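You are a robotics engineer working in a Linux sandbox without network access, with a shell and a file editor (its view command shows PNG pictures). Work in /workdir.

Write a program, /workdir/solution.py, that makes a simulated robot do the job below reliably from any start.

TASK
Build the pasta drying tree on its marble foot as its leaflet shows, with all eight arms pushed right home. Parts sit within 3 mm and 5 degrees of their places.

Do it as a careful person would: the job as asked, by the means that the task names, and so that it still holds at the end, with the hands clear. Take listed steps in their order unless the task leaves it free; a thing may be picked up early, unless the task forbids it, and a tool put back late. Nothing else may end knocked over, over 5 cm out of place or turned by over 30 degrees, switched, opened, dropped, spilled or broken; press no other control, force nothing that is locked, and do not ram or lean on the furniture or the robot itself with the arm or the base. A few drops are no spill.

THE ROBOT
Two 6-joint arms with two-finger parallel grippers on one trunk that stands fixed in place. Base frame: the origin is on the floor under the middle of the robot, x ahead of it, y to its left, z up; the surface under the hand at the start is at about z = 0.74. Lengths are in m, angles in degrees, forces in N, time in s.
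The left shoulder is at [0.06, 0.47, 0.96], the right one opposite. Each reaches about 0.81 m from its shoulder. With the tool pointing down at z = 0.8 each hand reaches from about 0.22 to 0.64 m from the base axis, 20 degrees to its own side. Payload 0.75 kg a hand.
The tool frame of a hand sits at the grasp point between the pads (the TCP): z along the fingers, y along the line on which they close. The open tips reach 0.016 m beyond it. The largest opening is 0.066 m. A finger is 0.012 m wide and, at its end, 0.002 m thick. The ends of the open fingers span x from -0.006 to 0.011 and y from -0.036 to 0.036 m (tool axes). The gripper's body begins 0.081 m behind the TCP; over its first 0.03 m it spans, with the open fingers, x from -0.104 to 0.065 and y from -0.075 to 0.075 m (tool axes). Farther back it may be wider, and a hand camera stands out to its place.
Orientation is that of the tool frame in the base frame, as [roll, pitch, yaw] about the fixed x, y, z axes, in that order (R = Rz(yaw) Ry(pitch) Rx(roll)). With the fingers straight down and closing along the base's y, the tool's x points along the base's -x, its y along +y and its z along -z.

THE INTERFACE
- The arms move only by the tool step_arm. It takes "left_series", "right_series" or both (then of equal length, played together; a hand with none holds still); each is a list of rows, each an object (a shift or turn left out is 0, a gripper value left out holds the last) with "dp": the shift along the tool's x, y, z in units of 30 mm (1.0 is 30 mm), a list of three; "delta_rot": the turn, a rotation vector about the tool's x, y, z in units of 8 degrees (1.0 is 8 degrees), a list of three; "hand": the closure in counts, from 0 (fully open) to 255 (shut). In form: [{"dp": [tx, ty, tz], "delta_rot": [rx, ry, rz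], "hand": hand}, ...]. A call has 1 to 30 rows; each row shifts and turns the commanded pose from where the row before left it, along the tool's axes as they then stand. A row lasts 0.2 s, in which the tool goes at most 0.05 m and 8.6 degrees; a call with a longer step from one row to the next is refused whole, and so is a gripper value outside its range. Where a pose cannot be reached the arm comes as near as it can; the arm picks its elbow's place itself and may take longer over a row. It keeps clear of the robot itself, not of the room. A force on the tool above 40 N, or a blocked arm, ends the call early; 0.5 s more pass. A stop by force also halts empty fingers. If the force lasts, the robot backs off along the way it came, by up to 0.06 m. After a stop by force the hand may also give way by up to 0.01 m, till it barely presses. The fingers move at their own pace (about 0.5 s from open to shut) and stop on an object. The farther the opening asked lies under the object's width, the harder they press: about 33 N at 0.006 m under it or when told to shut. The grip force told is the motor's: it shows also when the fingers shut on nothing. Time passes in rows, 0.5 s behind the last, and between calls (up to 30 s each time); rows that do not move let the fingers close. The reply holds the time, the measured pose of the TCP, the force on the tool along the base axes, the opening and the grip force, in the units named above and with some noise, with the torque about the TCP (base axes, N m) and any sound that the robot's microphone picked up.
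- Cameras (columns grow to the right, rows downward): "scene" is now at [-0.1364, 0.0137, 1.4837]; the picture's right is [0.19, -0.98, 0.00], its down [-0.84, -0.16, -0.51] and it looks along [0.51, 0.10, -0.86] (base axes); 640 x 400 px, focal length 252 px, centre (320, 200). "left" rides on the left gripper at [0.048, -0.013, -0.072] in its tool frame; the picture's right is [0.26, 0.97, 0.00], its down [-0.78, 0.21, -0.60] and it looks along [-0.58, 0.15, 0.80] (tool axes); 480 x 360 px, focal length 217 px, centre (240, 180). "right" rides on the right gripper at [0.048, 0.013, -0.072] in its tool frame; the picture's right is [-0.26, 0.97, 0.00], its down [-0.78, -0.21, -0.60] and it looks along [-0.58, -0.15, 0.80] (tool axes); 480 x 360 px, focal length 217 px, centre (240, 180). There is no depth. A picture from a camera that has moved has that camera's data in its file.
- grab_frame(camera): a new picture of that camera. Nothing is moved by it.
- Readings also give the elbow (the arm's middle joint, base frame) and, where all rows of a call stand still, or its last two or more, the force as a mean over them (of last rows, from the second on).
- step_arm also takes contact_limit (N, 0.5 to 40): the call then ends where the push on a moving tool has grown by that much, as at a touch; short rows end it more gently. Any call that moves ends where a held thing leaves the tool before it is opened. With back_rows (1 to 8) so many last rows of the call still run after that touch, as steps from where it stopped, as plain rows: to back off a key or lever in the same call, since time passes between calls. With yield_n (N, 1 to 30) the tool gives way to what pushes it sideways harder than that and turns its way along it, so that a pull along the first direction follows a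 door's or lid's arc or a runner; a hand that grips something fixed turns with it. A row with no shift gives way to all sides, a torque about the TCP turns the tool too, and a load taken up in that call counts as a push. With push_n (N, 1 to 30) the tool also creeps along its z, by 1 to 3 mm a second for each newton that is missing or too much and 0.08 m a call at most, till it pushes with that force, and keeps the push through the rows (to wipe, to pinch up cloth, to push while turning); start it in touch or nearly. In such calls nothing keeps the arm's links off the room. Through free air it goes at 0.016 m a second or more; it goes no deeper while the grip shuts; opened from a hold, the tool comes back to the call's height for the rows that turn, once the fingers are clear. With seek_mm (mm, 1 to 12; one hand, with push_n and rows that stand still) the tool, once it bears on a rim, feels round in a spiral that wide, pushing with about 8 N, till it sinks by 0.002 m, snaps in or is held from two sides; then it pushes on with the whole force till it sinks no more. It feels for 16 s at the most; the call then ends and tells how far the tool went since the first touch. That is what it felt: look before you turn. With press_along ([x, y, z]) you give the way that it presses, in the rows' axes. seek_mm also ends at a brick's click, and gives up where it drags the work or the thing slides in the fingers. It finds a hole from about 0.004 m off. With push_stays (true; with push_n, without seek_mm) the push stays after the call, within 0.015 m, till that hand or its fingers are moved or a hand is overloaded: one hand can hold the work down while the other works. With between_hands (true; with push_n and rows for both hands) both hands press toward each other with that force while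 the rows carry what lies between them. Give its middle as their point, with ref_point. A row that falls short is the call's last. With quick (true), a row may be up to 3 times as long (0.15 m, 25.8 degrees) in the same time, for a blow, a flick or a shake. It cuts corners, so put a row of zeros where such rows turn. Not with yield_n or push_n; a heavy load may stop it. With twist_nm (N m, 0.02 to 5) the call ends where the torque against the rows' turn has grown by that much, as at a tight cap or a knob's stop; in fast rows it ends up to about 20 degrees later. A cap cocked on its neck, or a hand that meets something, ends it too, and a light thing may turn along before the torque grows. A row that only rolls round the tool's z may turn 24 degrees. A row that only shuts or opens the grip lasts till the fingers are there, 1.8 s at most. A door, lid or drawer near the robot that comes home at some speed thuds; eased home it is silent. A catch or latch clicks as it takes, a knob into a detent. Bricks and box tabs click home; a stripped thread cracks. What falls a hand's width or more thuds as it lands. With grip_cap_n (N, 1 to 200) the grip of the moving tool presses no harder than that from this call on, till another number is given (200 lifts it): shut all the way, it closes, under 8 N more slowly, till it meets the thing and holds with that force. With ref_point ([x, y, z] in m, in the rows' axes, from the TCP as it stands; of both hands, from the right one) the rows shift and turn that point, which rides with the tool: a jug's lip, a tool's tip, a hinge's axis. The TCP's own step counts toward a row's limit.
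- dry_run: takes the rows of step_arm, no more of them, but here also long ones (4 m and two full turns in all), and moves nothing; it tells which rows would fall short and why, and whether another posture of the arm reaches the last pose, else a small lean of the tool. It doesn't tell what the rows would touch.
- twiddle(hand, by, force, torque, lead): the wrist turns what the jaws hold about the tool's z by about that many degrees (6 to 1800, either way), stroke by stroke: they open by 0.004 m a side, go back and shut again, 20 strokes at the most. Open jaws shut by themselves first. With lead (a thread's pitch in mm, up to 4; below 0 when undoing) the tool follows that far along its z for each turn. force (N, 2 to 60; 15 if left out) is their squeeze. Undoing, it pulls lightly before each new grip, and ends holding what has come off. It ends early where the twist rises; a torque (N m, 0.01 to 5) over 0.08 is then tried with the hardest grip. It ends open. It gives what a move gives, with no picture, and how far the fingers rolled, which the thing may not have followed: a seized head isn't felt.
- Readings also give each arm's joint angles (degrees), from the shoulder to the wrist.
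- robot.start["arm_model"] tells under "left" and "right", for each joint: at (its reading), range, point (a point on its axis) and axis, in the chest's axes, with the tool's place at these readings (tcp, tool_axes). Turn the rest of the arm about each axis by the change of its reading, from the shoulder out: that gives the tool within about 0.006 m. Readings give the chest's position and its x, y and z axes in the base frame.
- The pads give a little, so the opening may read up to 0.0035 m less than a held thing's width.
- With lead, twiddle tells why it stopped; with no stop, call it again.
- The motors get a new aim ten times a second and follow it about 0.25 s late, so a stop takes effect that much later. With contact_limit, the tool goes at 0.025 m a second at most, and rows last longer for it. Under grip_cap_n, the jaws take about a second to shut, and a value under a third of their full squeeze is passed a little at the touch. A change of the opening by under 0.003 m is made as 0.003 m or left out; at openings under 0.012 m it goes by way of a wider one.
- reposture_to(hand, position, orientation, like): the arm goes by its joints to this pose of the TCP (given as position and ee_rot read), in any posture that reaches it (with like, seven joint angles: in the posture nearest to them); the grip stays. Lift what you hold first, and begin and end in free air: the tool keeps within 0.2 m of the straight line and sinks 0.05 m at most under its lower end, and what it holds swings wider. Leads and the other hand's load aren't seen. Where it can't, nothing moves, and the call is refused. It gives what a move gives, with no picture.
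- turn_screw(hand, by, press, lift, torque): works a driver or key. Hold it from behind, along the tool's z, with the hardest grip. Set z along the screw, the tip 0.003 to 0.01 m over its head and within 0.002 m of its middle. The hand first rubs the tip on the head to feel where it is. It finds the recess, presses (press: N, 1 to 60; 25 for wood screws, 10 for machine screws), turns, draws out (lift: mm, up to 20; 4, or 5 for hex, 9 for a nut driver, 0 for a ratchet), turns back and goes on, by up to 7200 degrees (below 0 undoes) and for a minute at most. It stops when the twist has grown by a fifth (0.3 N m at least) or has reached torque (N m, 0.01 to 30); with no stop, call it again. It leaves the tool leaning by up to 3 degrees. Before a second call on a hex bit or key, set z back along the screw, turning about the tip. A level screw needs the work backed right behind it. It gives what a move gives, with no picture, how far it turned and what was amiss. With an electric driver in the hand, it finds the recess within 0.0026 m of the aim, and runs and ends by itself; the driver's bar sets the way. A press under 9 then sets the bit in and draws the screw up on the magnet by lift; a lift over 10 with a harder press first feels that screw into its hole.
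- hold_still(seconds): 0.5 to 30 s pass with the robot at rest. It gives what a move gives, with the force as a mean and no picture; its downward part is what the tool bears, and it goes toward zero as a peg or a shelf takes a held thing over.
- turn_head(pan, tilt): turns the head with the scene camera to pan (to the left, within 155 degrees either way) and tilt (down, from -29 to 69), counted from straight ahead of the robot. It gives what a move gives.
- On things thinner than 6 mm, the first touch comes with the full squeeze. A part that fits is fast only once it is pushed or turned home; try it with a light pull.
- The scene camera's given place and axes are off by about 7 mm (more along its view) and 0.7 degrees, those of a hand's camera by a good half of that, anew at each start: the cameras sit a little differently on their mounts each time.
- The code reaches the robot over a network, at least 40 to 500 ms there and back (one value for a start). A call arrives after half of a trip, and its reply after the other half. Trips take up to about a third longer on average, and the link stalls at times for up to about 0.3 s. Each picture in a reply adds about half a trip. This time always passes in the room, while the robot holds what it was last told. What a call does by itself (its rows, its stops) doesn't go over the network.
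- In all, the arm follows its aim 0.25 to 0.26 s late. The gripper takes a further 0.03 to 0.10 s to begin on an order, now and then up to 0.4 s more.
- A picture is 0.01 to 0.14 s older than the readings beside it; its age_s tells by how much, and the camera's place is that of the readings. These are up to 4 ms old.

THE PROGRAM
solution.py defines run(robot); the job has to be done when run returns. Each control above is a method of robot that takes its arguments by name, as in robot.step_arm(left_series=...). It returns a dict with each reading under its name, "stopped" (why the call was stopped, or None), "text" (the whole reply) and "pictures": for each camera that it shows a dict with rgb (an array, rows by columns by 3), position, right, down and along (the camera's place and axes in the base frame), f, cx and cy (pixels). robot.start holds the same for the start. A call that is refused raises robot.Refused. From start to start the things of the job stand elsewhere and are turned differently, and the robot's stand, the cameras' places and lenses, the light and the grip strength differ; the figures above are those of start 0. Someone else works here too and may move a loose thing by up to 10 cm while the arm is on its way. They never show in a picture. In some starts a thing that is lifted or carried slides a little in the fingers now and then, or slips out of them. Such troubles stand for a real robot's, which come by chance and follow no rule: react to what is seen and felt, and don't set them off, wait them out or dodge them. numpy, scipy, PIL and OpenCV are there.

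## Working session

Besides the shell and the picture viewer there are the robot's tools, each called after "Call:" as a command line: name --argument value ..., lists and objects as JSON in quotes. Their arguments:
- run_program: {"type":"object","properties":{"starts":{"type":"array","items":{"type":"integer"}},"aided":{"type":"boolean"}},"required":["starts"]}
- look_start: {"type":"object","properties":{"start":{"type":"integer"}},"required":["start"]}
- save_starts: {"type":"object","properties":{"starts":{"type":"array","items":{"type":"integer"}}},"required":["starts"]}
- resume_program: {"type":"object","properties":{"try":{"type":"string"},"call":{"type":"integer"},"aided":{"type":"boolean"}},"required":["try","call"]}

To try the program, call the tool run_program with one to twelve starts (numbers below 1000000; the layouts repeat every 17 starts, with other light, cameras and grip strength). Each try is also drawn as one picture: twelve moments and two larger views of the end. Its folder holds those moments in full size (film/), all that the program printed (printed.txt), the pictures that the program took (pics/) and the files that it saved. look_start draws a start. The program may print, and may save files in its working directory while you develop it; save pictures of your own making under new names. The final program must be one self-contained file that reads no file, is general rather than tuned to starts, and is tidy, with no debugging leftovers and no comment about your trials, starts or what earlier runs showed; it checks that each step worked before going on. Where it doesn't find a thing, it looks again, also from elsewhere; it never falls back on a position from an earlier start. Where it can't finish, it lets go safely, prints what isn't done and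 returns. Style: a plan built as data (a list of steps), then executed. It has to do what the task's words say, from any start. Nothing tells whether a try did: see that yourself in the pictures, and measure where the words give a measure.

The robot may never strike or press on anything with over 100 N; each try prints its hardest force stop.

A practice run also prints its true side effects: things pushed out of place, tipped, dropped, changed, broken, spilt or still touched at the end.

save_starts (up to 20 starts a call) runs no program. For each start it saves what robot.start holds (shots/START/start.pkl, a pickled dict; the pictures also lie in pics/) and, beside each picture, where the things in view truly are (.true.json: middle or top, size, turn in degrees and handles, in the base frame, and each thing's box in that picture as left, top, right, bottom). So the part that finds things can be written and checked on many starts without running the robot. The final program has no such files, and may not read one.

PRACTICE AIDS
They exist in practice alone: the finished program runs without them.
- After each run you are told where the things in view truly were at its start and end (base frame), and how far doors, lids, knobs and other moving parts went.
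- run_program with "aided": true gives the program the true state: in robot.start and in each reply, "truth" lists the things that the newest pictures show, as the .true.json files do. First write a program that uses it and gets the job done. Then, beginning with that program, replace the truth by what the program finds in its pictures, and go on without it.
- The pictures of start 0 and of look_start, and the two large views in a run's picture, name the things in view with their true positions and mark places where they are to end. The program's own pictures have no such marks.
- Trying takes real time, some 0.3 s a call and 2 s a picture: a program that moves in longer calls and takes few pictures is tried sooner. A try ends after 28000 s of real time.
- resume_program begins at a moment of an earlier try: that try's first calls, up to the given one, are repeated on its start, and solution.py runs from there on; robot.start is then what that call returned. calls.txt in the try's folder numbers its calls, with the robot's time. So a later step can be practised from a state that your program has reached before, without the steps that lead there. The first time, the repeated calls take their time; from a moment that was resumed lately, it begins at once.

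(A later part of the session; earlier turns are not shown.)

```bash
cd /workdir && cat src/50_arm.py src/80_plan.py
```

```text
# -------------------------------------------------------------------- arms

class Arm:
    """One arm. Poses are true ones: the known errors of its readings and its friction are made up for.

    Where a method takes tip, it is that frame, given in the tool's, which goes to the pose T.
    """

    WOBBLE = spread(0.5, 0.3)

    def __init__(self, cell, side):
        self.cell, self.robot, self.side = cell, cell.robot, side
        self.sign = 1 if side == "left" else -1
        self.shoulder = shift(0.06, 0.47 * self.sign, 0.96)
        self.parked = pointing([0.25, 0.5 * self.sign, 1.1], 0, 0)
        belief = cell.belief
        self.linkage = Linkage(belief, Node(belief, cell.room, self.shoulder, spread(8, 0.15)))
        self.tool = Node(belief, self.linkage, doubt=self.WOBBLE)
        right, down = [0.256 * self.sign, 0.9667, 0], [-0.7756, 0.2055 * self.sign, -0.5968]
        mount = frame(spin(spin_of(np.c_[right, down, np.cross(right, down)])), [0.048, -0.013 * self.sign, -0.0725])
        self.camera = Camera(belief, self.tool, mount, spread(3.5, 0.3))
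        self.aim = self.read = self.angles = self.width = None
        self.load = self.gripped = None  # what it holds, and at which width
        self.way, self.trim = np.zeros(6), np.zeros((2, 6))

    def take(self, reply):
        """Takes in the readings of a reply."""
        roll, pitch, yaw = reply[self.side + "_ee_rot"]
        read = frame(about_z(yaw) @ about_y(pitch) @ about_x(roll), reply[self.side + "_position"])
        if self.read is not None:
            moved = gap(read, self.read)
            keep = np.exp(-np.linalg.norm(moved[:3]) / 0.5 - np.linalg.norm(moved[3:]) / 2)
            P, states = self.cell.belief.P, self.tool.states
            P[states] *= keep
            P[:, states] *= keep
            self.tool.blur(self.WOBBLE * (1 - keep ** 2))
            self.linkage.blur(np.eye(6) * (0.1 * DEG) ** 2 * (1 - keep ** 2))
            self.tool.T = nudge(np.eye(4), keep * gap(self.tool.T, np.eye(4)))
        self.read, self.width, self.angles = read, reply[self.side + "_grip_width"], reply[self.side + "_joint angles"]
        self.linkage.read = Linkage.solve(inverse(self.shoulder) @ read)

    @property
    def pose(self):
        return self.tool.world()

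    def bearing(self, point):
        return heading(point - self.shoulder[:3, 3])

    def distance(self, points):
        return np.linalg.norm((points - self.shoulder[:3, 3])[..., :2], axis=-1)

    def joints_for(self, T):
        """The readings at which the tool truly is at T; None if it can't get there."""
        q = Linkage.solve(inverse(self.linkage.parent.world()) @ T @ inverse(self.tool.T))
        if q is None:
            return None
        q = q - self.linkage.errors
        return q if ((q > Linkage.LOW) & (q < Linkage.HIGH)).all() else None

    def strain(self, T):
        """How awkward a pose is: 0 well inside the joints' ranges, infinite out of reach."""
        q = self.joints_for(T)
        if q is None:
            return np.inf
        beyond = np.array([(65 - q[2]) / 14, (q[2] - 145) / 7, (abs(q[3]) - 90) / 30, (30 - q[4]) / 7,
                           (q[4] - 105) / 5, (abs(q[5]) - 135) / 12]).clip(0)
        return beyond @ beyond + (abs(q[3]) + abs(q[5])) / 250 if beyond.max() < 2.5 else np.inf

    def lag(self, q, way):
        """How far each joint rests from its command, under gravity, after moving this way."""
        load = np.sin(q[1] * DEG + 0.2) + 0.6 * np.sin((q[1] + q[2]) * DEG)
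        lean = Linkage.links(q)[2][:3, 2] @ level(q[0])
        sag = np.array([0, 0.05 + 1.05 * load + 0.2 * lean, 0.45, -0.4 * np.sin(q[3] * DEG), 0.15 * lean, 0])
        friction = np.array([0.11, 0.5 + 0.5 * load, 0.32, 0.15, 0.2, 0.2])
        return sag - way * friction + (self.trim[0] * (1 + way) + self.trim[1] * (1 - way)) / 2

    def command(self, q, way=np.zeros(6)):
        """The pose to command for these readings; with no way given, the joints neither push nor creep."""
        return self.shoulder @ Linkage.links(q - self.lag(q, way))[2]

    def commands(self, path):
        """The commands that lead the joints through a list of readings."""
        aims, last, self.way = [], self.linkage.read, np.zeros(6)
        for q in path:
            moves = abs(q - last) > 0.03
            self.way, last = np.where(moves, np.sign(q - last), self.way), np.where(moves, q, last)
            aims.append(self.command(q, self.way))
        return aims

    def send(self, aims):
        """Commands these poses, a row each."""
        rows = []
        for aim in aims:
            step = gap(aim, self.aim)
            count = int(max(np.linalg.norm(step[:3]) / 0.045, np.linalg.norm(step[3:]) / (8 * DEG))) + 1
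            for _ in range(count):
                axes = self.aim[:3, :3].T
                self.aim = nudge(self.aim, step / count)
                rows.append({"dp": (axes @ step[:3] / count / 0.03).tolist(),
                             "delta_rot": (axes @ step[3:] / count / (8 * DEG)).tolist()})
        for k in range(0, len(rows), 30):
            self.play(rows[k:k + 30])

    def play(self, rows):
        reply = self.cell.take(self.robot.step_arm(**{self.side + "_series": rows}))
        stopped = reply["stopped"] or "commanded pose is now" in reply["text"]
        if stopped:
            self.reset(self.command(self.linkage.read))
        self.cell.feel()
        if stopped:
            raise Stopped(f"the {self.side} arm was stopped")

    def reset(self, T):
        """Commands a pose outright, so that the commanded pose is known again."""
        R = T[:3, :3]
        angles = [heading([R[2, 2], R[2, 1]]), -np.arcsin(R[2, 0]) / DEG, heading(R[:, 0])]
        try:
            reply = self.robot.reposture_to(hand=self.side, position=T[:3, 3].tolist(), orientation=angles,
                                            like=self.angles)
        except self.robot.Refused:
            self.aim = self.read
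        else:
            self.cell.take(reply)
            self.aim = self.read if reply["stopped"] else T

    def line(self, start, T, pace, tip):
        """Joint readings along the straight way from start to T, pace apart."""
        step = gap(T, start)
        count = int(max(np.linalg.norm(step[:3]), np.linalg.norm(step[3:]) * 0.2) / pace) + 1
        path = [self.joints_for(nudge(start, step * (k + 1) / count) @ inverse(tip)) for k in range(count)]
        if any(q is None for q in path):
            raise Trouble(f"the {self.side} arm can't reach a pose")
        return path

    def follow(self, path):
        aims = self.commands(path)
        self.send(aims + [aims[-1]] * 2 + [self.command(path[-1])])

    def glide(self, T, pace=0.012, tip=np.eye(4)):
        self.follow(self.line(self.pose @ tip, T, pace, tip))

    def push(self, poses, tip):
        """Moves the command on through these poses, wherever the tip is held up, and keeps the force."""
        aims = self.commands([q for a, b in zip(poses, poses[1:]) for q in self.line(a, b, 2.5 * MM, tip)])
        self.send(aims + [aims[-1]])

    def relax(self):
        self.send([self.command(self.linkage.read)])

    def miss(self, T, tip=np.eye(4)):
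        step = gap(T, self.pose @ tip)
        return max(np.linalg.norm(step[:3]), np.linalg.norm(step[3:]) * 0.08)

    def settle(self, T, tip=np.eye(4), within=1.2 * MM):
        """Homes in on T through free air, learning the joints' friction on the way."""
        known = self.trim.copy()
        for _ in range(4):
            if self.miss(T, tip) < within:
                break
            path = self.line(self.pose @ tip, T, 0.01, tip)
            self.follow(path)
            off = (self.linkage.read - path[-1]) * abs(self.way)
            self.trim[(self.way < 0).astype(int), np.arange(6)] += np.clip(0.35 * off, -0.2, 0.2)
        if self.linkage.read[2] < 43:  # near full stretch, a small miss is a large one in the joints
            self.trim = known

    def grip(self, width):
        if abs(width - self.width) > 3 * MM:
            self.play([{"hand": int(np.clip(255 * (1 - width / 0.066), 0, 255))}, {}])


# -------------------------------------------------------------------- plan

Step = namedtuple("Step", "words action arguments")


def tier(hub):
    return [*(Step(f"push arm {n} of 4 home in the {hub}", Builder.fit_arm, (hub, n)) for n in range(1, 5)),
            Step(f"square up the tree under the {hub}", Builder.square_up, (hub,))]


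PLAN = [
    Step("find the parts", Builder.survey, ()),
    Step("make room for the tree", Builder.make_room, ()),
    Step("bring the foot within reach", Builder.bring_foot, ()),
    Step("put the column on the foot", Builder.stack, ("column", "foot")),
    Step("put the dark hub on the column", Builder.stack, ("dark hub", "column")),
    *tier("dark hub"),
    Step("put the spacer on the dark hub", Builder.stack, ("spacer", "dark hub")),
    Step("put the teal hub on the spacer", Builder.stack, ("teal hub", "spacer")),
    *tier("teal hub"),
    Step("put the finial on the teal hub", Builder.stack, ("finial", "teal hub")),
]
TRIES = 15


def holds(builder, step):
    """Whether what a finished step achieved is still so."""
    if step.action is Builder.bring_foot:
        in_place = np.linalg.norm(builder.foot.at - builder.workplace) < 0.04
        return builder.foot.parent is not None and (in_place or builder.parts["column"].home)
    if step.action is Builder.stack:
        return builder.parts[step.arguments[0]].home
    if step.action is Builder.fit_arm:
        return sum(part.home for part in builder.fitted_arms(builder.parts[step.arguments[0]])) >= step.arguments[1]
    return True


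def run(robot):
    builder, finished, failures = Builder(robot), set(), Counter()
    while True:
        open_steps = [step for step in PLAN if step not in finished or not holds(builder, step)]
        if not open_steps or failures[open_steps[0]] >= TRIES:
            break
        step = open_steps[0]
        try:
            step.action(builder, *step.arguments)
            finished.add(step)
            print("done:", step.words)
        except Exception as trouble:  # whatever stops a step, the hands must not be left holding something
            failures[step] += 1
            print(f"trouble ({step.words}): {trouble}")
    builder.withdraw()
    for step in open_steps:
        print("not done:", step.words)
```

```bash
cd /workdir && cat src/70_hands.py; cat dev/dbg.py
```

```text
# ---------------------------------------------------------------- handling

Choice = namedtuple("Choice", "cost twin grasp skew destination")


def swivel(T, degrees):
    """A tool pose turned about the vertical through its pads."""
    return nudge(T @ PAD, np.r_[0, 0, 0, UP * degrees * DEG]) @ inverse(PAD)


class Handler(Cell):
    """Picks parts up, puts them down and fits them."""

    def choose(self, arm, part, destinations, extra=(), skews=(0,)):
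        """The best grasp that has room both where the part is and at one of the destinations; None if none has.

        A skew grasp, with the fingers not square to the part, is only good for moving it aside.
        """
        space = Space(self, arm, part.opening, [] if any(skews) else [part], extra)
        best, starts = Choice(np.inf, None, None, 0, None), []
        for (roll, twin), (drawback, grasp), skew in product(part.twins(), part.grasps(), skews):
            T = swivel(part.world() @ twin @ grasp, skew)
            rear = carry(inverse(grasp @ arm.camera.T), UP * HALF_ARM)
            blind = 4 * ramp(abs(rear[1] / rear[2]), 0.65, 0.85) * part.is_arm  # its rear end tells how far it slides
            starts.append(Choice(roll + drawback + blind + abs(skew) / 4 + arm.strain(T), twin, grasp, skew, T))
        for cost, twin, grasp, skew, T in sorted(starts, key=lambda choice: choice.cost):
            if cost >= best.cost:
                break
            cost += self.squeeze(space, T)
            held = inverse(part.world() @ twin) @ T
            ends = [(cost + arm.strain(there @ held), there) for there in destinations if cost < best.cost]
            for total, there in sorted(ends, key=lambda end: end[0])[:6]:
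                if total < best.cost:
                    total += self.squeeze(space, there @ held)
                    best = min(best, Choice(total, twin, grasp, skew, there), key=lambda choice: choice.cost)
        return best if best.cost < np.inf else None

    @staticmethod
    def squeeze(space, T):
        """The drawback of how little room the hand has at T."""
        room = space.access(T)
        return 5 * ramp(room, 0.014, 0) if room > 2 * MM else np.inf

    def grasp(self, arm, part, grasp, skew=0, looks=(APPROACH, 0.04)):
        """Shuts the fingers on a part, looking at it from these distances on the way in."""
        def goal(back):
            return swivel(part.world() @ grasp, skew) @ shift(0, 0, -back)

        self.park(self.other(arm))
        arm.grip(part.opening)
        self.travel(arm, goal(looks[0]))
        for back in (*looks[1:], 0.027):
            self.confirm(arm, part)
            arm.settle(goal(back), within=1.2 * MM if back < 0.03 else 4 * MM)
        on_bare_top = part.is_arm and part.at[2] < TABLE + 0.011
        arm.glide(shift(UP * -2.5 * MM * on_bare_top) @ goal(0), 0.007)
        arm.grip(0)
        excess = (arm.width - part.width) / MM
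        if not -5 < excess < 3.5 + abs(skew) / 2:
            arm.grip(part.opening)
            arm.glide(arm.pose @ shift(0, 0, -APPROACH))
            raise Trouble(f"the {arm.side} hand missed the {part.name}")
        square = excess < 3.5
        if square and skew:
            part.T = goal(0) @ inverse(grasp)
        part.hand_over(arm.tool)
        part.blur(part.in_pads([1, 2, 1], [3, 1.5, 3]))
        if square:
            between_pads = np.diag(np.array([0, 2.5 / MM, 0, 1 / DEG, 0, 1 / DEG]) ** 2)
            self.belief.learn(part, arm.tool, inverse(grasp), between_pads)
        arm.load, arm.gripped, part.gripped, part.slack = part, arm.width, part.T, spread(0, 0)

    def pick(self, arm, part, choice):
        part.T = part.T @ choice.twin
        self.grasp(arm, part, choice.grasp, choice.skew)
        part.origin = part.world()
        arm.glide(shift(UP * LIFT) @ arm.pose, 0.007)

    @staticmethod
    def slips(camera, part, sinkings, swings, slides):
        """Poses of a held part, in a camera's frame, after it has sunk, swung and slid in the fingers."""
        pads = inverse(camera.world()) @ part.parent.world() @ PAD
        return [pads @ frame(about_y(swing), (0, 0, sunk * MM)) @ inverse(PAD) @ part.T @ shift(0, 0, slide * MM)
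                for sunk, swing, slide in product(sinkings, swings, slides)]

    def check_load(self, arm, view):
        """Measures how the held part now lies in the fingers, in which it may have slid and swung."""
        part = arm.load
        if not part.is_arm:
            part.blur(part.in_pads([0.3, 0.1, 0.3], [0.1, 0.4, 0.1]))
        for sinking in ((0,), (-8, 8, 16)):
            poses = self.slips(arm.camera, part, sinking, range(-25, 26, 5), range(-44, 21, 4))
            if self.track(view, part, part.in_pads([12, 0.5, 12], [1, 10, 1]), poses):
                return True
        return False

    def let_go(self, arm):
        """Opens the fingers, leaving the part where it is, and draws the hand back."""
        part = arm.load
        arm.relax()
        arm.load, clear = None, arm.pose @ shift(0, 0, -0.055)
        if part.host:
            clear = shift(part.world()[:3, 2] * 0.035 * part.is_arm) @ clear
            part.reseat()
        else:
            part.hand_over(self.room)
            if slope_of(part.T) < 12:
                part.T, part.slack = upright(part.T), ON_TABLE
                part.blur(ON_TABLE / 9)
            else:
                part.slack = TUMBLED
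                part.blur(TUMBLED / 4)
        arm.grip(part.opening)
        arm.glide(clear, 0.01)

    def set_down(self, arm, T):
        """Puts the held part on the table at T. An arm comes from high up, as its tip may hang."""
        part = arm.load
        self.travel(arm, shift(UP * (0.09 if part.is_arm else 0.035)) @ T @ inverse(part.T))
        if not part.is_arm:
            self.check_load(arm, self.picture(arm))
        arm.settle(shift(UP * 0.008) @ T, part.T, 2 * MM)
        arm.push([part.world(), shift(UP * -3 * MM) @ T], part.T)
        self.let_go(arm)
        self.confirm(arm, part)

    def take_aim(self, arm, host):
        """Measures the held part and the tree in one picture."""
        view = self.picture(arm)
        if not self.check_load(arm, view) or arm.load.swung:
            self.distrust(arm)
        for part in host.below():
            self.track(view, part, None if part is self.foot else spread(0, 0))
        if not self.track(view, host) and host is not self.other(arm).load:
            arm.load.misses += 2
            self.doubt(arm, host, view)

    @staticmethod
    def distrust(arm):
        """Gives up what was measured of a held part; an arm is then put down and gripped anew."""
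        part = arm.load
        part.misses += MISSES if part.is_arm else 2
        part.as_gripped()
        raise Trouble(f"the {part.name} is not seen to lie right in the {arm.side} hand")

    def show_tip(self, arm, hub, goal):
        """Holds the tip of an arm over the hub, where the other hand's camera can measure it.

        Level with the hole, the fingers hide most of it from both cameras.
        """
        part, holder = arm.load, self.other(arm)
        backdrop = self.picture(holder)
        self.check_load(holder, backdrop)
        hub.rejoin()
        self.take_aim(arm, hub)
        part.blur(part.in_pads([0.7, 0.1, 0.7], [0.1, 0.7, 0.1]))
        for out in (-6 * MM, -24 * MM):
            arm.settle(goal(out, 0.034), part.tip, 3 * MM)
            poses = self.slips(holder.camera, part, (0,), range(-4, 13, 4), range(-15, 36, 5))
            slack = part.axial(12, 0) + part.in_pads(0, [0, 3, 0])
            if self.track(self.picture(holder).against(backdrop), part, slack, poses):
                return arm.glide(goal(0.012, 0.025), tip=part.tip)
        arm.glide(goal(0.03, 0.075), tip=part.tip)
        arm.linkage.parent.blur(spread(15, 0))  # the hands may be mistaken about each other, and so about the rack
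        for other in self.loose():
            if other.is_arm:
                other.lose()
        self.distrust(arm)

    def enter(self, arm, host, seat):
        """Lines the held part up with a seat of host, by sight, and brings it home there."""
        part = arm.load

        def goal(out, above=0.0):
            return shift(UP * above) @ host.world() @ seat @ shift(0, 0, part.depth + out) @ part.end

        self.travel(arm, goal(0.03, 0.075 * part.is_arm) @ inverse(part.tip))
        if part.is_arm:
            self.show_tip(arm, host, goal)
        else:
            self.take_aim(arm, host)
        for _ in range(3):
            arm.settle(goal(8 * MM), part.tip, 2 * MM)
            self.take_aim(arm, host)
            if arm.miss(goal(8 * MM), part.tip) < 3.5 * MM:
                break
        aside = shift(level(137 * part.misses) * min(part.misses, 3) * 0.8 * MM)
        arm.settle(goal(3.5 * MM) @ aside, part.tip, MM)
        part.host, part.seat = host, seat
        self.press(arm, aside)

    def drive(self, arm, aside, lead):
        """Pushes the held part along its fit in stages, stirring it where it sticks, until it is felt to stop.

        The arm is soft, so it presses the harder the greater the lead of its command.
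        """
        part = arm.load
        seat, goal = part.host.world() @ part.seat, part.world() @ part.end

        def out():
            return part.offset()[2, 3]

        for aim in (part.depth - 6 * MM, part.depth - 12 * MM, -4 * MM, -8 * MM, -12 * MM):
            if aim < out() - 2 * MM:
                start, goal = goal, seat @ shift(0, 0, aim) @ part.end @ aside
                arm.push([start, goal], part.tip)
                if out() > aim + 3 * MM and abs(out()) > 1.5 * MM:
                    yielded = (inverse(goal) @ part.world() @ part.end)[:2, 3].clip(-1.5 * MM, 1.5 * MM)
                    middle = goal @ shift(*-yielded, MM)
                    spiral = [middle @ shift(level(45 * k) * (1 + k / 8) * MM) for k in range(17)]
                    arm.push([goal, *spiral, goal], part.tip)
                if out() > aim + lead:
                    return

    def press(self, arm, aside=np.eye(4)):
        """Brings the held part home by feel and sees that it is there; else draws it out again."""
        part = arm.load
        for lead, within in ((3 * MM, 2.5 * MM), (8 * MM, 5 * MM)):
            try:
                self.drive(arm, aside, lead)
            except Stopped:
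                break
            part.blur(part.axial(1, 0) + part.in_pads([0.3, 0.1, 0.3], [0.1, 0.4, 0.1]))
            if part.offset()[2, 3] > part.depth - 2.5 * MM:
                break
            view = self.picture(arm)
            if part.is_arm:  # the rim of its hole could be taken for its tip
                mouth = inverse(view.camera.world()) @ part.host.world() @ part.seat @ part.end @ shift(UP * part.depth)
                view.free &= ~view.cover([carry(mouth, cuboid((-8, 8), (-8, 8), (-1, 4)))])
            self.check_load(arm, view)
            self.track(view, part.host)
            T = part.offset()
            if slope_of(T) > 7 or np.linalg.norm((T @ part.end)[:2, 3]) > (8 if part.is_arm else 5) * MM:
                break
            if -5 * MM < T[2, 3] < within:
                return
        part.misses += 1
        arm.relax()
        arm.glide(part.world() @ shift(0, 0, part.depth + 8 * MM - min(part.offset()[2, 3], 0)), 0.004, part.T)
        part.host = None
        raise Trouble(f"the {part.name} does not go into its fit")

    def proud(self, arm, part):
        """How far a fitted part is seen to stand out of its seat."""
        part.blur(part.in_seat([0.2, 0.2, 3], 0.3))
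        view = self.picture(arm)
        self.track(view, part.host)
        if not self.track(view, part):
            self.doubt(arm, part, view)
        return part.offset()[2, 3]


# development hooks, appended to the program for experiments
import json, pickle, os, sys, time, traceback
np.set_printoptions(precision=1, suppress=True, linewidth=200)
NAMES={'marble foot':'foot','tall column':'column','dark hub':'dark hub','short spacer':'spacer','teal hub':'teal hub','ball finial':'finial'}
def mmdeg(x): return np.r_[x[:3]/MM,x[3:]/DEG]
class D:
    calls=0; t=0; n=0; reply={}; truth=[]; view=None; cell=None; out=None; resume=None; stop_after=None; fits=[]
def log(*a):
    if D.out is None: D.out=open('log.txt','w')
    _print('[%d %.0fs]'%(D.calls,D.t),*a,file=D.out,flush=True)
_print=print
def print(*a):
    log('##',*a)
    if not str(a[0]).startswith('done'): _print('[%d]'%D.calls,*a)
class Proxy:
    def __init__(s,r): s.r=r; s.start=r.start; s.Refused=r.Refused
    def __getattr__(s,name):
        f=getattr(s.r,name)
        def call(**k):
            try: r=f(**k)
            except s.Refused as e: D.calls+=1; log('REFUSED',name,e); raise
            D.calls+=1; D.t=r.get('t',D.t); D.reply=r
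            if name=='grab_frame' and 'truth' in r: D.truth=r['truth']; json.dump(D.truth,open('truth%03d.json'%(D.n+1),'w'))
            x=[l[:200] for l in r['text'].split('\n') if not l.startswith(('left_','right_','left joints','right joints','chest','head','t:','truth')) and 'stops so far' not in l]
            if x and name!='grab_frame': log('   TEXT',name,x)
            return r
        return call
def wrap_method(cls,name,after=None,before=None):
    f=getattr(cls,name)
    def g(s,*a,**k):
        m=before(s,*a,**k) if before else None
        r=f(s,*a,**k)
        if after: after(s,r,m,*a,**k)
        return r
    setattr(cls,name,g)
def flush_view():
    v=D.view
    if v is None: return
    im=cv2.resize(v.rgb[:,:,::-1],None,fx=2,fy=2,interpolation=cv2.INTER_CUBIC)
    for px,col in v.marks:
        for p in px: cv2.circle(im,tuple(int(x) for x in np.round((p+0.5)*2-0.5)),1,col,-1)
    cv2.imwrite('fit%03d.jpg'%v.n,im if v.camera is D.cell.head else im[::-1,::-1]); D.view=None
def new_view(s,v,m,*a):
    flush_view(); D.n+=1; v.n=D.n; v.marks=[]; D.view=v; dump((s,v.rgb,v.f,v.centre,v.free,v.camera),'pic%03d.pkl'%D.n); log(' pic',v.n,a[0].side if a else 'scene')
wrap_method(Cell,'picture',new_view); wrap_method(Cell,'overview',new_view)
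wrap_method(Sight,'best_fit',lambda s,r,m,*a,**k:D.fits.append(r))
def pre_track(s,view,part,*a): D.fits=[]; return s.belief.relative(part,view.camera)[0] if part.parent else None
def post_track(s,r,m,view,part,*a):
    a=a and a[0] is not None and np.shape(a[0])==(4,4)
    if not D.fits or D.fits[0].count<5 and not r: return
    if a and not r and D.fits[0].share<0.6: return
    T=s.belief.relative(part,view.camera)[0] if part.parent else D.fits[-1].T
    if not r and a: T=D.fits[-1].T
    view.marks.append((view.edges(part.shape,T,s.blockers(view,part))[1],(0,0,255) if r else (255,0,255)))
    R=view.camera.world()[:3,:3]
    log('    ','ident' if a else 'track',part.name,'OK' if r else 'NO',' '.join('%.2f/%d'%(f.share,f.count) for f in D.fits),mmdeg(np.kron(np.eye(2),R)@gap(T,m)) if m is not None and r else carry(view.camera.world(),T[:3,3])/MM)
wrap_method(Sight,'track',post_track,pre_track); wrap_method(Sight,'identify',post_track,pre_track)
wrap_method(Sight,'reconsider',lambda s,r,m,v,p:log('     reconsider',p.name,mmdeg(gap(inverse(m)@p.T,np.eye(4)))) if not np.allclose(m,p.T) else None,lambda s,v,p:p.T)
wrap_method(Cell,'calibrate',lambda s,r,m,a:log('  calibrate',a.side,r,a.camera.T[:3,3]/MM))
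def F(arm): return np.array(D.reply.get(arm.side+'_ft_force',[0,0,0]))
wrap_method(Arm,'settle',lambda s,r,m,T,tip=np.eye(4),within=0:log('   settle',s.side,D.calls-m,mmdeg(gap(s.pose@tip,T))),lambda s,*a,**k:D.calls)
def post_push(s,r,m,poses,tip):
    q=s.joints_for(poses[-1]@inverse(tip)); p=s.load
    log('   push' if len(poses)<3 else '   rock',s.side,mmdeg(gap(s.pose@tip,poses[-1])),'F',F(s),'other',(s.cell.other(s).pose[:3,3]-m)/MM,'dq10',np.round(10*(s.linkage.read-q)).astype(int),s.way.astype(int),'off',p.offset()[:3,3]/MM if p.host else '')
wrap_method(Arm,'push',post_push,lambda s,*a:s.cell.other(s).pose[:3,3])
wrap_method(Handler,'grasp',lambda s,r,m,arm,part,g,*a,**k:log('  GRASPED',arm.side,part.name,a,'w %.1f'%(arm.width/MM),'tilt %.0f'%(180-slope_of(arm.pose)),mmdeg(gap(part.T,inverse(g))),'q',arm.linkage.read.round(0)))
wrap_method(Handler,'press',lambda s,r,m,arm,*a:log('  PRESSED',arm.load.name,mmdeg(gap(arm.load.offset(),np.eye(4)))))
def truths():
    T={NAMES.get(t['name'],t['name']):t for t in D.truth}; out=[]
    for n in NAMES.values():
        if n in T and (n=='foot' or T[n]['centre'][2]>0.82): out.append('%s %s y%.0f t%.0f'%(n,[round(x*1000) for x in T[n]['centre']],T[n]['yaw'],T[n]['tilt']))
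    for t in D.truth:
        if t['name']=='drying arm' and t['centre'][2]>0.88:
            h=T.get('dark hub' if t['centre'][2]<0.96 else 'teal hub')
            if h: out.append('d%.0f'%(103-1000*np.hypot(*(np.array(h['centre'])-t['centre'])[:2])))
    return ' | '.join(out)
wrap_method(Handler,'proud',lambda s,r,m,arm,part:log('  PROUD',part.name,'%.1f'%(r/MM),mmdeg(gap(part.offset(),np.eye(4))),truths()))
wrap_method(Builder,'turn',lambda s,r,m,hub,d,*a:log('  TURNED %.0f'%d,'%.1f'%wrap(heading(hub.world()[:3,0])-m),'F',F(s.left),s.foot.at/MM),lambda s,hub,d,*a:heading(hub.world()[:3,0]))
wrap_method(Cell,'confirm',lambda s,r,m,arm,part,*a:log('     truth',truths()) if part.host and D.truth else None)
wrap_method(Builder,'best_workplace',lambda s,r,m,*a:log('  workplace',r/MM,'foot',s.foot.at/MM,'table',np.array([s.table.front,*s.table.backs])/MM))
wrap_method(Handler,'set_down',None,lambda s,arm,T:log('  SET DOWN',arm.load.name,T[:3,3]/MM))
D.arms=0.4; D.way=[]; D.drop=0; D.late=10; D.armed=None; D.rng=None; D.dropped=set()
def pre_travel(s,arm,T):
    p=arm.load
    if D.rng is None: D.rng=np.random.default_rng(int(abs(s.robot.start['left_position'][0])*1e6))
    if D.drop and p and not p.host and p is not s.foot and p.name not in D.dropped:
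        D.dropped.add(p.name)
        if D.rng.random()<D.drop*(D.arms if p.is_arm else 1): D.armed=arm
wrap_method(Cell,'travel',lambda s,r,m,arm,T:log('   settle travel',arm.side,mmdeg(gap(arm.pose,T))),pre_travel)
_play=Arm.play
def let_fall(s,rows,k):
    rows=[dict(r) for r in rows[:k+3]]; rows[k]['hand']=int(max(0,255*(1-(s.width+0.012)/0.066)))
    s.cell.take(s.robot.step_arm(**{s.side+'_series':rows+[{},{}]})); log('  DROPPED',s.load.name,k,s.load.at/MM); s.reset(s.command(s.linkage.read))
    part=s.load; s.load=None; part.lose(); s.grip(part.opening); raise Trouble(f'the {part.name} was let fall')
def play(s,rows):
    if D.armed is s and len(rows)>8:
        D.armed=None; let_fall(s,rows,int(D.rng.integers(0,min(len(rows)-3,D.late))))
    _play(s,rows)
Arm.play=play
import types
_m=sys.modules['sol']=types.ModuleType('sol')
for _n,_c in list(globals().items()):
    if isinstance(_c,type) and _c.__module__==__name__: _c.__module__='sol'; setattr(_m,_n,_c)
import gzip
class Pk(pickle.Pickler):
    def persistent_id(s,o):
        if isinstance(o,Proxy): return 'robot'
        for n,k in KINDS.items():
            if o is k: return 'kind:'+n
            if o is k.shape: return 'shape:'+n
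def dump(o,f):
    with gzip.open(f,'wb',1) as h: Pk(h).dump(o)
def load(f,robot=None):
    class U(pickle.Unpickler):
        def persistent_load(s,i): return robot if i=='robot' else KINDS[i[5:]] if i[0]=='k' else KINDS[i[6:]].shape
    return U(gzip.open(f) if open(f,'rb').read(2)==b'\x1f\x8b' else open(f,'rb')).load()
def snapshot(b,finished): dump((b,[s.words for s in finished]),'state%04d.pkl'%D.calls)
def run(robot):
    robot=Proxy(robot); t0=time.process_time()
    builder, finished, failures = Builder(robot), set(), Counter()
    if D.resume:
        builder,f=load(D.resume,robot); finished={s for k,s in enumerate(PLAN) if s.words in f or k in f}; builder.robot=robot; D.calls=int(D.resume[-8:-4])
        for a in builder.arms: a.robot=robot; a.__dict__.setdefault('gripped',a.width)
        for p in builder.parts.values(): p.kind=KINDS['arm' if p.is_arm else p.name]; p.shape=p.kind.shape; p.__dict__.setdefault('misses',0); p.__dict__.setdefault('absences',0); p.__dict__.setdefault('presses',0); p.__dict__.setdefault('origin',None); p.__dict__.setdefault('sought',False); p.__dict__.setdefault('gripped',p.T)
    D.cell=builder
    try:
        while True:
            open_steps = [step for step in PLAN if step not in finished or not holds(builder, step)]
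            if not open_steps or failures[open_steps[0]] >= TRIES or sum(failures.values())>=MAXFAIL: break
            step = open_steps[0]; snapshot(builder,finished)
            try:
                if PLAN.index(step) in D.way:
                    D.way.remove(PLAN.index(step)); away=level(D.rng.uniform(-70,70))*0.12
                    log('FORCED WAY',away/MM,builder.make_way(types.SimpleNamespace(at=builder.foot.at+away)),builder.foot.at/MM)
                step.action(builder, *step.arguments); finished.add(step); print("done:", step.words)
                if D.stop_after==PLAN.index(step): break
            except Trouble as trouble:
                failures[step] += 1; print(f"trouble ({step.words}): {trouble}")
        builder.withdraw()
        for step in open_steps[:1]: print("not done:", step.words)
    except Exception: print(traceback.format_exc()[-900:])
    flush_view(); print('calls',D.calls,'pics',D.n,'cpu %.0f'%(time.process_time()-t0))
MAXFAIL=10
```

```bash
cd /workdir && cat src/60_cell.py; cat dev/endstats.py dev/twist.py dev/aims.py
```

```text
# --------------------------------------------------------------- work cell

MISSES = 4  # after so many tries at its fit, a part is put down and gripped anew


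class Cell(Sight):
    """Moves the hands through free air, and looks with them and the head."""

    def __init__(self, robot):
        super().__init__()
        self.robot, self.foot = robot, self.parts["foot"]
        self.left, self.right = self.arms = Arm(self, "left"), Arm(self, "right")
        self.head = Camera(self.belief)
        self.take(robot.start)

    def other(self, arm):
        return self.right if arm is self.left else self.left

    def take(self, reply):
        for arm in self.arms:
            arm.take(reply)
        return reply

    def feel(self):
        """Checks that the hands still have what they gripped. A part may swing square, or be caught by its tenon."""
        for arm in self.arms:
            part = arm.load
            if part is None or abs(arm.width - arm.gripped) < 4 * MM:
                continue
            if part.host is None and abs(arm.width - part.width) < 4 * MM:
                arm.gripped = arm.width
            elif part.host is None and 0.012 < arm.width < 0.02 < arm.gripped:
                part.T = part.T @ shift(0, 0, part.kind.grip[0] * MM - part.shape.height - TENON)
                part.misses, arm.gripped = MISSES, arm.width
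            else:
                arm.load = None
                (part.reseat if part.host else part.lose)()
                arm.grip(part.opening)
            raise Trouble(f"the {part.name} slipped in the {arm.side} hand")

    def travel(self, arm, T):
        if arm.miss(T) < 0.01:
            return
        for sag, margin in ((0.025, 0.02), (0, 0.02), (0, 0.006))[arm.load is None:]:
            path = Space(self, arm, sag=sag).route(T, margin)
            if path:
                break
        else:
            raise Trouble(f"the {arm.side} arm finds no clear way")
        arm.follow(path)
        if arm.miss(T) > 0.03:
            arm.reset(arm.command(arm.linkage.read))
            raise Trouble(f"the {arm.side} arm was held up on its way")

    def park(self, arm):
        if not (arm.load and arm.load.host):
            self.travel(arm, arm.parked)

    def picture(self, arm):
        """A picture from this hand, with both hands' fingers masked."""
        view = View(self.robot.grab_frame(camera=arm.side)["pictures"][arm.side], arm.camera)
        for each in self.arms:
            T = inverse(arm.camera.world()) @ each.pose
            view.free &= ~view.cover([carry(T, side) for hull in FINGER_HULLS
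                                      for side in both_fingers(hull, each.width)], 2)
        return view

    def overview(self):
        """A picture from the head, with the arms out of its way."""
        if self.head.parent is None:
            self.robot.turn_head(pan=0, tilt=50)
        for arm in self.arms if self.table else ():
            self.park(arm)
        picture = self.robot.grab_frame(camera="scene")["pictures"]["scene"]
        if self.head.parent is None:
            axes = spin(spin_of(np.c_[picture["right"], picture["down"], picture["along"]]))
            self.head.place(self.room, frame(axes, picture["position"]), spread(10, 0.8))
        return View(picture, self.head)

    def lookouts(self):
        """Pictures of the whole table from the hands, one after the other."""
        for arm in self.arms if self.table else ():
            self.park(arm)
        for arm in self.arms:
            for tilt in (0, 30):
                arm.reset(pointing([0.3, 0.25 * arm.sign, 1.1], 0, tilt))
                yield self.picture(arm)
            arm.reset(arm.parked)

    def chart(self, overview):
        """Finds the table's edges in the head's picture, else with the hands."""
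        return Table([overview] if Table.shows_in(overview) else self.lookouts())

    def calibrate(self, arm):
        """Finds how the hand's camera sits, from the open fingers in its picture."""
        view = self.picture(arm)
        view.free[:] = True
        T, G = self.belief.relative(arm.tool, arm.camera)
        points, _, normals = view.edges(finger_shape(arm.width, FINGER_EDGES[:3]), T)
        light = view.rgb.max(2)
        dark = cv2.GaussianBlur((light < 0.6 * np.percentile(light, 75)).astype(np.float32), (0, 0), 1.5)
        shifts = np.mgrid[-12:13, -12:13, -12:13].reshape(3, -1).T * MM
        pixels = view.pixels(points[::2] + shifts[:, None])
        contrast = abs(view.sample(dark, pixels + 2.5 * normals[::2]) - view.sample(dark, pixels - 2.5 * normals[::2]))
        start = shift(shifts[contrast.mean(1).argmax()]) @ T
        fit = view.fit(finger_shape(arm.width), start, T, G @ self.belief.P @ G.T + spread(0.1, 0.01))
        if fit.share > 0.7:
            self.belief.learn(arm.tool, arm.camera, fit.T, fit.information, fit.pull)
        return fit.share > 0.7

    def handiest(self, point):
        return min(self.arms, key=lambda arm: arm.distance(point) + (arm.load is not None))

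    def peer(self, arm, point, side=0, height=0.19):
        """A picture of a point from the hand, at this height over it and turned to this side where it can be."""
        options = []
        for rise, turn, tilt in product((0, 0.1, 0.2), (0, -30, 30, -60, 60), (0, 15, -15, 30, 45)):
            T = pointing([0, 0, 0], arm.bearing(point) + side + turn, tilt)
            eye, ray = carry(T, arm.camera.T[:3, 3]), T[:3, :3] @ about_y(-15)[:, 2]
            distance = (height + rise + eye[2]) / -ray[2]
            T[:3, 3] = point - distance * ray - eye
            options.append((arm.strain(T) + 25 * distance + abs(turn) / 20, T))
        space = Space(self, arm)
        for cost, T in sorted(options, key=lambda option: option[0]):
            if cost < np.inf and space.room(arm.joints_for(T)) > 0.025:
                self.travel(arm, T)
                return self.picture(arm)
        return None

    def scan(self, view):
        """Brings the loose parts in a picture up to date, and looks for the lost ones.

        The arms on the rack look alike, so they are left to one camera: two might not mean the same arm.
        """
        racked = view.camera is self.right.camera
        for part in self.loose():
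            if part.parent is not None and (racked or not part.is_arm) and self.shown(view, part) > 0.5:
                part.absences = 0 if self.track(view, part) else part.absences + self.in_plain_view(view, part, 0.42)
                if part.absences > 1 or part.absences and self.vanished(view, part):
                    self.mislay(part)
        for part in self.parts.values():
            if part.parent is None and not part.is_arm:
                self.find(view, part, part.may_have_fallen)
        self.find_arms(view, racked)

    def whereabouts(self, part, overview):
        """Where to look for a lost part: where it last was, where the head sees its colour, and then everywhere."""
        if part.at.any():
            yield np.r_[part.at[:2], TABLE]
        for T, *_ in list(self.candidates(overview or self.overview(), part, part.may_have_fallen)):
            yield np.r_[carry(T, part.skin.mean(0))[:2], TABLE]
        for y in np.linspace(self.table.left - 0.12, self.table.right + 0.12, 5):
            for x in (self.table.front + 0.07, min(self.table.backs) - 0.1):
                yield np.array([x, y, TABLE])

    def seek(self, part, overview=None):
        """Looks round the table until a lost part is found; of the arms, any one will do."""
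        lost = len(self.known())
        for k, point in enumerate(self.whereabouts(part, overview)):
            arm = self.handiest(point)
            self.park(self.other(arm))
            view = self.peer(arm, point, (0, 25, -25)[k % 3])
            if view:
                self.scan(view)
            if part.parent is not None or part.is_arm and len(self.known()) > lost:
                return
        raise Trouble(f"the {part.name} is not to be found")

    def mislay(self, part):
        """Gives up the place of a part and of what is on it; the loose arms go together."""
        for each in self.known():
            if part in (each, *each.below()) or part.is_arm and each.is_arm and each.parent is part.parent is self.room:
                if each is not part:
                    each.lose()
        part.lose()
        for arm in self.arms:
            if arm.load and arm.load.parent is None:
                arm.load = None

    def confirm(self, arm, part, view=None):
        """Measures a part from where the hand is, and raises if it or its neighbours aren't as they were taken to be."""
        view = view or self.picture(arm)
        if not self.track(view, part):
            self.doubt(arm, part, view)
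        if part.host:
            self.track(view, part.host)
        elif self.reconsider(view, part) > 15:
            raise Trouble(f"the {part.name} is turned another way")
        for other in self.loose():
            if other is not part and not other.is_arm and self.vanished(view, other):
                self.mislay(other)
                self.scan(view)
                raise Trouble(f"the {other.name} is no longer where it was")

    def inspect(self, part, side):
        """Measures a loose part from near, with the hand that is best placed for it."""
        arm = self.handiest(part.at)
        self.park(self.other(arm))
        view = self.peer(arm, part.at, side, 0.14)
        if view and self.shown(view, part) > 0.5:
            self.confirm(arm, part, view)

    def doubt(self, arm, part, view):
        """Deals with a part that was not seen in its place: a loose one is looked for, a fitted one looked at again."""
        for side in (35, -35) if part.host else ():
            view = self.peer(arm, part.at, side, 0.1) or view
            if self.track(view, part):
                break
        else:
            self.mislay(part)
            self.scan(view)
        raise Trouble(f"the {part.name} was not seen where it should be")
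import re,sys,glob,os,numpy as np
from collections import Counter
def wrap(a,p): return (a+p/2)%p-p/2
lo=int(sys.argv[1]); hi=int(sys.argv[2]) if len(sys.argv)>2 else 999
C=Counter(); Y=[]; rows=[]
for f in sorted(glob.glob('runs/*/log.txt')):
    n=int(os.path.basename(os.path.dirname(f))[:3])
    if not lo<=n<=hi: continue
    L=[l for l in open(f) if 'PROUD finial' in l]
    if not L: continue
    l=L[-1]
    d=[int(x) for x in re.findall(r'\| d(-?\d+)',l)]
    y=[int(x) for x in re.findall(r' y(-?\d+) t',l)]
    if len(y)<6 or not d: continue
    yy=wrap(np.array(y)-y[0],90)
    C[min(d)]+=1; Y.append(yy); rows.append((f,min(d),yy,d))
print(sorted(C.items()))
Y=np.array(Y); print(len(Y)); print('mean',Y.mean(0).round(2),'sd',Y.std(0).round(2))
for k in range(1,6): print(k,sorted(Counter(Y[:,k].astype(int)).items()))
for r in rows:
    if r[1]<=20 or abs(r[2]).max()>=4: print(*r)
import re,sys,glob,os,json,numpy as np
def wrap(a,p=90): return (a+p/2)%p-p/2
R=[]
for f in sorted(glob.glob('runs/*/log.txt')):
    n=int(os.path.basename(os.path.dirname(f))[:3])
    if not int(sys.argv[1])<=n<=int(sys.argv[2]): continue
    L=open(f).read().split('\n')
    i=[k for k,l in enumerate(L) if 'done: square up the tree under the teal' in l]
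    if not i: continue
    i=i[0]; j=max(k for k in range(i) if 'PROUD arm' in L[k])
    e=[l for l in L[i:] if 'PROUD finial' in l]
    a=[l for l in L[j:i] if ' truth ' in l]
    if not e or not a: continue
    Y=[np.array([int(x) for x in re.findall(r' y(-?\d+) t',l)][:5]) for l in (L[j],a[-1],e[-1])]
    if any(len(y)<5 for y in Y): continue
    z=int(re.findall(r'teal hub \[\d+, -?\d+, (\d+)',L[j])[0])
    t=re.findall(r'TURNED (-?\d+) (-?[\d.]+)','\n'.join(L[j:i]))
    R.append([wrap(y[4]-y[0]) for y in Y]+[wrap(Y[1][0]-Y[0][0]),wrap(Y[1][4]-Y[0][4]),z-997])
    print(f[5:-8],*[wrap(y-y[0]).astype(int)[1:] for y in Y],'foot',R[-1][3],'hub',R[-1][4],'z',z-997,[x[1] for x in t])
R=np.array(R); print(R.mean(0).round(2),R.std(0).round(2)); print(np.corrcoef(R.T).round(2))
import re,sys,glob,os,numpy as np
from collections import defaultdict
R=defaultdict(list); M=defaultdict(lambda:[0,0])
for f in sorted(glob.glob('runs/*/log.txt')):
    n=int(os.path.basename(os.path.dirname(f))[:3])
    if not int(sys.argv[1])<=n<=int(sys.argv[2]): continue
    L=open(f).read().split('\n'); k=0
    for i,l in enumerate(L):
        if '## done' in l and 'square' not in l: k+=1; M[k-1][0]+=1
        if '## trouble' in l and 'does not go' in l: M[k][1]+=1
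        s=re.search(r'settle (left|right) (\d) \[(.*)\]',l)
        if s and i+1<len(L) and ' push ' in L[i+1] and 'off [' in L[i+1]:
            e=np.array([float(x) for x in s[3].split()[:3]]); R[k].append([int(s[2]),np.linalg.norm(e),'rock' in L[i+2]])
np.set_printoptions(precision=2,suppress=True,linewidth=200)
for k,v in sorted(R.items()):
    v=np.array(v); print(k,len(v),'mean',np.nanmean(v,0),'p90 %.1f max %.1f'%(np.percentile(v[:,1],90),v[:,1].max()),'done/missed',M[k])
```

```bash
cd /workdir && cat dev/common.py dev/creep.py dev/strokes.py; grep -n "PLAY" src/*.py; ls -d runs/05[4-8]* | head -60
```

```text
def travel(arm,T,pace=6):
    q0,q1=arm.linkage.read,arm.joints_for(T); n=int(abs(q1-q0).max()/pace)+1
    return arm.follow([q0+(q1-q0)*k/n for k in range(1,n+1)])
def pick_az(arm,part,period=90,near=None):
    yaw=heading(part.world()[:3,0]); rad=heading(part.at-arm.shoulder[:3,3]) if near is None else near
    return rad+wrap(yaw-rad,period)
def dowels_from_truth(cell):
    ts=truth(cell); rack=[t for t in ts if t['name']=='arm rest'][0]
    ds=sorted([t for t in ts if t['name']=='drying arm' and t['centre'][2]<0.77],key=lambda t:t['centre'][0]); out=[]
    az=90+wrap(rack['yaw']-90,180)
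    for t in ds:
        n='arm %d'%(sum(p.kind=='arm' for p in cell.parts.values())+1); p=cell.parts[n]=Part(cell.belief,n,'arm')
        p.place(cell.room,frame(about_z(az)@about_y(90),t['centre']),spread(np.array([1,1,0.3]),np.array([0.1,0.1,1]))); out.append(p)
    return out
def extra_lines(cell): return [l[:90] for l in cell.reply['text'].split('\n') if not l.startswith(('left','right','chest','head','t:','stops'))] or ''
def depth(cell):
    ts=truth(cell); out=[]
    for h in [t for t in ts if 'hub' in t['name'] and t['centre'][2]>0.85][:1]:
        for d in [t for t in ts if t['name']=='drying arm' and t['centre'][2]>0.85]:
            out.append('hub %s tilt %d depth %.1f dz %.0f'%(h['centre'],h['tilt'],103-1000*np.hypot(*(np.array(h['centre'])-d['centre'])[:2]),1000*(d['centre'][2]-h['centre'][2])))
    print('     ',out[:1])
import re,sys,glob,os,json,numpy as np
from collections import defaultdict
def wrap(a,p=360): return (a+p/2)%p-p/2
def state(f):
    if not os.path.exists(f): return {}
    t=json.load(open(f)); T={x['name']:x for x in t}; out={}
    for x in t:
        if x['name']=='drying arm' and x['centre'][2]>0.9:
            hn='dark hub' if x['centre'][2]<0.96 else 'teal hub'
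            h=T.get(hn)
            if not h or h['centre'][2]<0.9: continue
            v=np.array(x['centre'])-h['centre']; r=np.hypot(*v[:2])*1000
            if r>90 or abs(v[2]+0.002)>0.005: continue
            a=np.degrees(np.arctan2(v[1],v[0]))-h['yaw']
            out[hn,int(round(a/45))%8]=r-81.2
    return out
def series(d):
    ev=[]; cur=[]
    for l in open(d+'/log.txt'):
        m=re.search(r'  pic (\d+) (\w+)',l)
        if m: ev.append((int(m[1]),cur,l.split(']')[0])); cur=[]
        else: cur.append(l)
    return [(n,c,state(d+'/truth%03d.json'%n),w) for n,c,w in ev]
def kind(c):
    s=''.join(c); k=[]
    t=re.findall(r'TURNED (-?\d+)',s)
    if 'GRASPED left dark' in s or 'GRASPED left teal' in s: k.append('grasp')
    if t: k.append('bigturn' if max(abs(int(x)) for x in t)>15 else 'square')
    if 'rock right' in s: k.append('rockR')
    elif 'push right' in s: k.append('pushR')
    if 'rock left' in s: k.append('rockL')
    elif 'push left' in s: k.append('pushL')
    if 'PRESSED' in s: k.append('letgo')
    if 'travel left' in s and not k: k.append('travelL')
    return '+'.join(k) or 'other'
if __name__=='__main__':
    S=defaultdict(list); first=[]; final=[]
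    for f in sorted(glob.glob('runs/*/log.txt')):
        d=os.path.dirname(f); n=int(os.path.basename(d)[:3])
        if not int(sys.argv[1])<=n<=int(sys.argv[2]): continue
        ser=series(d); done=set(); last={}
        for n,c,st,w in ser:
            k=kind(c)
            for key,v in st.items():
                if key in done and key in last: S[k].append(v-last[key])
                if key not in done and 'PRESSED arm' in ''.join(c): done.add(key); first.append(v)
            last=st
        final+=[(k[0]=='teal hub',v) for k,v in last.items()]
    for k,v in sorted(S.items()):
        v=np.array(v); print('%-24s n %5d mean %.3f sd %.2f  >1.2: %.3f  sum %.0f'%(k,len(v),v.mean(),v.std(),(v>1.2).mean(),v.sum()))
    print('first',np.mean(first).round(2),np.std(first).round(2),np.percentile(first,[50,90,99,100]).round(1))
    final=np.array(final)
    for u in (0,1): v=final[final[:,0]==u,1]; print('final',u,len(v),v.mean().round(2),v.std().round(2),np.percentile(v,[50,90,99,100]).round(1))
import re,sys,glob,os,numpy as np
from collections import defaultdict
num=r'-?\d+\.?\d*'
R=defaultdict(list)
for f in sorted(glob.glob('runs/*/log.txt')):
    n=int(os.path.basename(os.path.dirname(f))[:3])
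    if not int(sys.argv[1])<=n<=int(sys.argv[2]): continue
    L=open(f).read().split('\n'); k=0
    for i,l in enumerate(L):
        if re.search(r'GRASPED left (dark|teal) hub \(\)',l):
            k+=1
            w=float(re.search(r' w (\S+)',l)[1])
            def corr(rng):
                for j in rng:
                    m=re.search(r'track (dark|teal) hub OK.*\[(.*)\]',L[j][8:])
                    if m: return [float(x) for x in m[2].split()]
                return [np.nan]*6
            a=corr(range(i-1,i-9,-1)); b=corr(range(i+1,min(i+6,len(L))))
            s=re.search(r'settle left (\d) \[(.*)\]',L[i-1])
            g=[float(x) for x in re.search(r'tilt \d+ \[(.*?)\]',l)[1].split()]
            R[min(k,9)].append([w,a[5],b[5],np.linalg.norm([float(x) for x in s[2].split()[:3]]) if s else np.nan,g[0],g[2]])
np.set_printoptions(precision=1,suppress=True,linewidth=200)
for k,v in sorted(R.items()):
    v=np.array(v); print(k,len(v),'mean',np.nanmean(v,0),'sd',np.nanstd(v,0),'max',np.nanmax(abs(v),0))
v=np.vstack(list(R.values())); print((v[:,0]>57.5).mean())
src/20_shapes.py:114:PLAY = 2.0  # degrees that a part can turn either way on its tenon
src/40_belief.py:150:        return self.in_seat(0.4, [0.7, 0.7, PLAY])
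src/75_build.py:178:        self.turn(hub, PLAY)
src/75_build.py:284:            self.turn(hub, -degrees - 2 * PLAY, 5 * MM * (abs(degrees) > 26))
src/75_build.py:285:            self.turn(hub, PLAY)
src/75_build.py:339:        self.turn(hub, PLAY * (2 * joints - 3))
src/75_build.py:340:        self.turn(hub, -PLAY * (joints - 2))
runs/054_start269
runs/054_start272
runs/054_start273
runs/054_start274
runs/054_start275
runs/054_start276
runs/054_start277
runs/054_start278
runs/054_start279
runs/054_start280
runs/054_start281
runs/054_start282
runs/055_start1014
runs/055_start1015
runs/055_start1016
runs/055_start1017
runs/055_start1018
runs/055_start1019
runs/055_start1020
runs/055_start1021
runs/055_start1022
runs/055_start1023
runs/055_start1024
runs/055_start1025
runs/056_start280
runs/057_start280
runs/058_start280
```

```bash
cd /workdir && export OMP_NUM_THREADS=1 OPENBLAS_NUM_THREADS=1 && python dev/aims.py 40 58; python dev/endstats.py 40
```

```text
0 7 mean [3.43 1.34 0.14] p90 2.1 max 2.3 done/missed [66, 2]
1 1 mean [4.   1.29 1.  ] p90 1.3 max 1.3 done/missed [50, 0]
3 49 mean [2.71 1.03 0.18] p90 1.9 max 3.7 done/missed [49, 0]
4 49 mean [2.61 0.96 0.12] p90 1.5 max 3.5 done/missed [49, 0]
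5 59 mean [2.85 0.85 0.34] p90 1.5 max 2.4 done/missed [48, 11]
6 49 mean [2.78 0.91 0.33] p90 1.6 max 2.4 done/missed [48, 1]
7 49 mean [2.55 0.78 0.24] p90 1.3 max 3.1 done/missed [48, 1]
8 50 mean [2.8  0.92 0.36] p90 1.7 max 2.2 done/missed [48, 2]
9 48 mean [3.17 1.41 0.1 ] p90 3.1 max 6.6 done/missed [48, 0]
10 48 mean [3.44 1.41 0.06] p90 2.8 max 4.3 done/missed [48, 0]
11 51 mean [2.59 1.   0.31] p90 1.7 max 3.0 done/missed [47, 4]
12 49 mean [2.41 1.05 0.31] p90 1.9 max 4.0 done/missed [47, 2]
13 50 mean [3.06 1.03 0.36] p90 1.7 max 3.0 done/missed [47, 3]
14 56 mean [2.93 1.26 0.39] p90 2.6 max 5.1 done/missed [47, 9]
15 51 mean [3.41 2.65 0.37] p90 5.3 max 22.0 done/missed [47, 4]
[(20, 6), (21, 38), (22, 3)]
47
mean [ 0.   -0.3  -0.21 -0.83 -1.19 -1.17] sd [0.   0.58 0.97 1.33 1.63 1.63]
1 [(np.int64(-1), 17), (np.int64(0), 27), (np.int64(1), 3)]
2 [(np.int64(-2), 5), (np.int64(-1), 12), (np.int64(0), 19), (np.int64(1), 10), (np.int64(2), 1)]
3 [(np.int64(-3), 8), (np.int64(-2), 5), (np.int64(-1), 13), (np.int64(0), 14), (np.int64(1), 6), (np.int64(2), 1)]
4 [(np.int64(-5), 1), (np.int64(-4), 3), (np.int64(-3), 6), (np.int64(-2), 9), (np.int64(-1), 13), (np.int64(0), 7), (np.int64(1), 7), (np.int64(3), 1)]
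5 [(np.int64(-5), 1), (np.int64(-4), 2), (np.int64(-3), 7), (np.int64(-2), 9), (np.int64(-1), 12), (np.int64(0), 10), (np.int64(1), 5), (np.int64(4), 1)]
runs/040_start228/log.txt 20 [ 0. -1. -2. -3. -4. -4.] [22, 22, 22, 22, 21, 20, 22, 22]
runs/040_start231/log.txt 21 [0. 1. 2. 2. 3. 4.] [22, 22, 21, 21, 22, 23, 21, 21]
runs/040_start253/log.txt 20 [ 0.  0.  0. -1. -2. -2.] [20, 22, 22, 22, 21, 22, 22, 22]
runs/046_start244/log.txt 21 [ 0.  0. -1. -3. -4. -4.] [22, 21, 21, 21, 22, 22, 22, 21]
runs/046_start247/log.txt 21 [ 0. -1. -2. -3. -4. -3.] [22, 21, 22, 21, 22, 22, 22, 22]
runs/052_start262/log.txt 21 [ 0. -1. -2. -3. -5. -5.] [22, 22, 22, 21, 21, 21, 23, 23]
runs/052_start266/log.txt 20 [ 0.  0.  1.  0. -2. -2.] [20, 22, 22, 22, 22, 22, 22, 21]
runs/052_start268/log.txt 20 [ 0. -1. -1. -2. -3. -3.] [22, 21, 21, 20, 22, 22, 22, 21]
runs/052_start271/log.txt 20 [ 0. -1. -1. -1. -1. -2.] [20, 22, 22, 21, 21, 21, 22, 22]
runs/054_start280/log.txt 20 [ 0. -1.  0.  0. -1. -1.] [22, 22, 20, 21, 22, 21, 21, 22]
```

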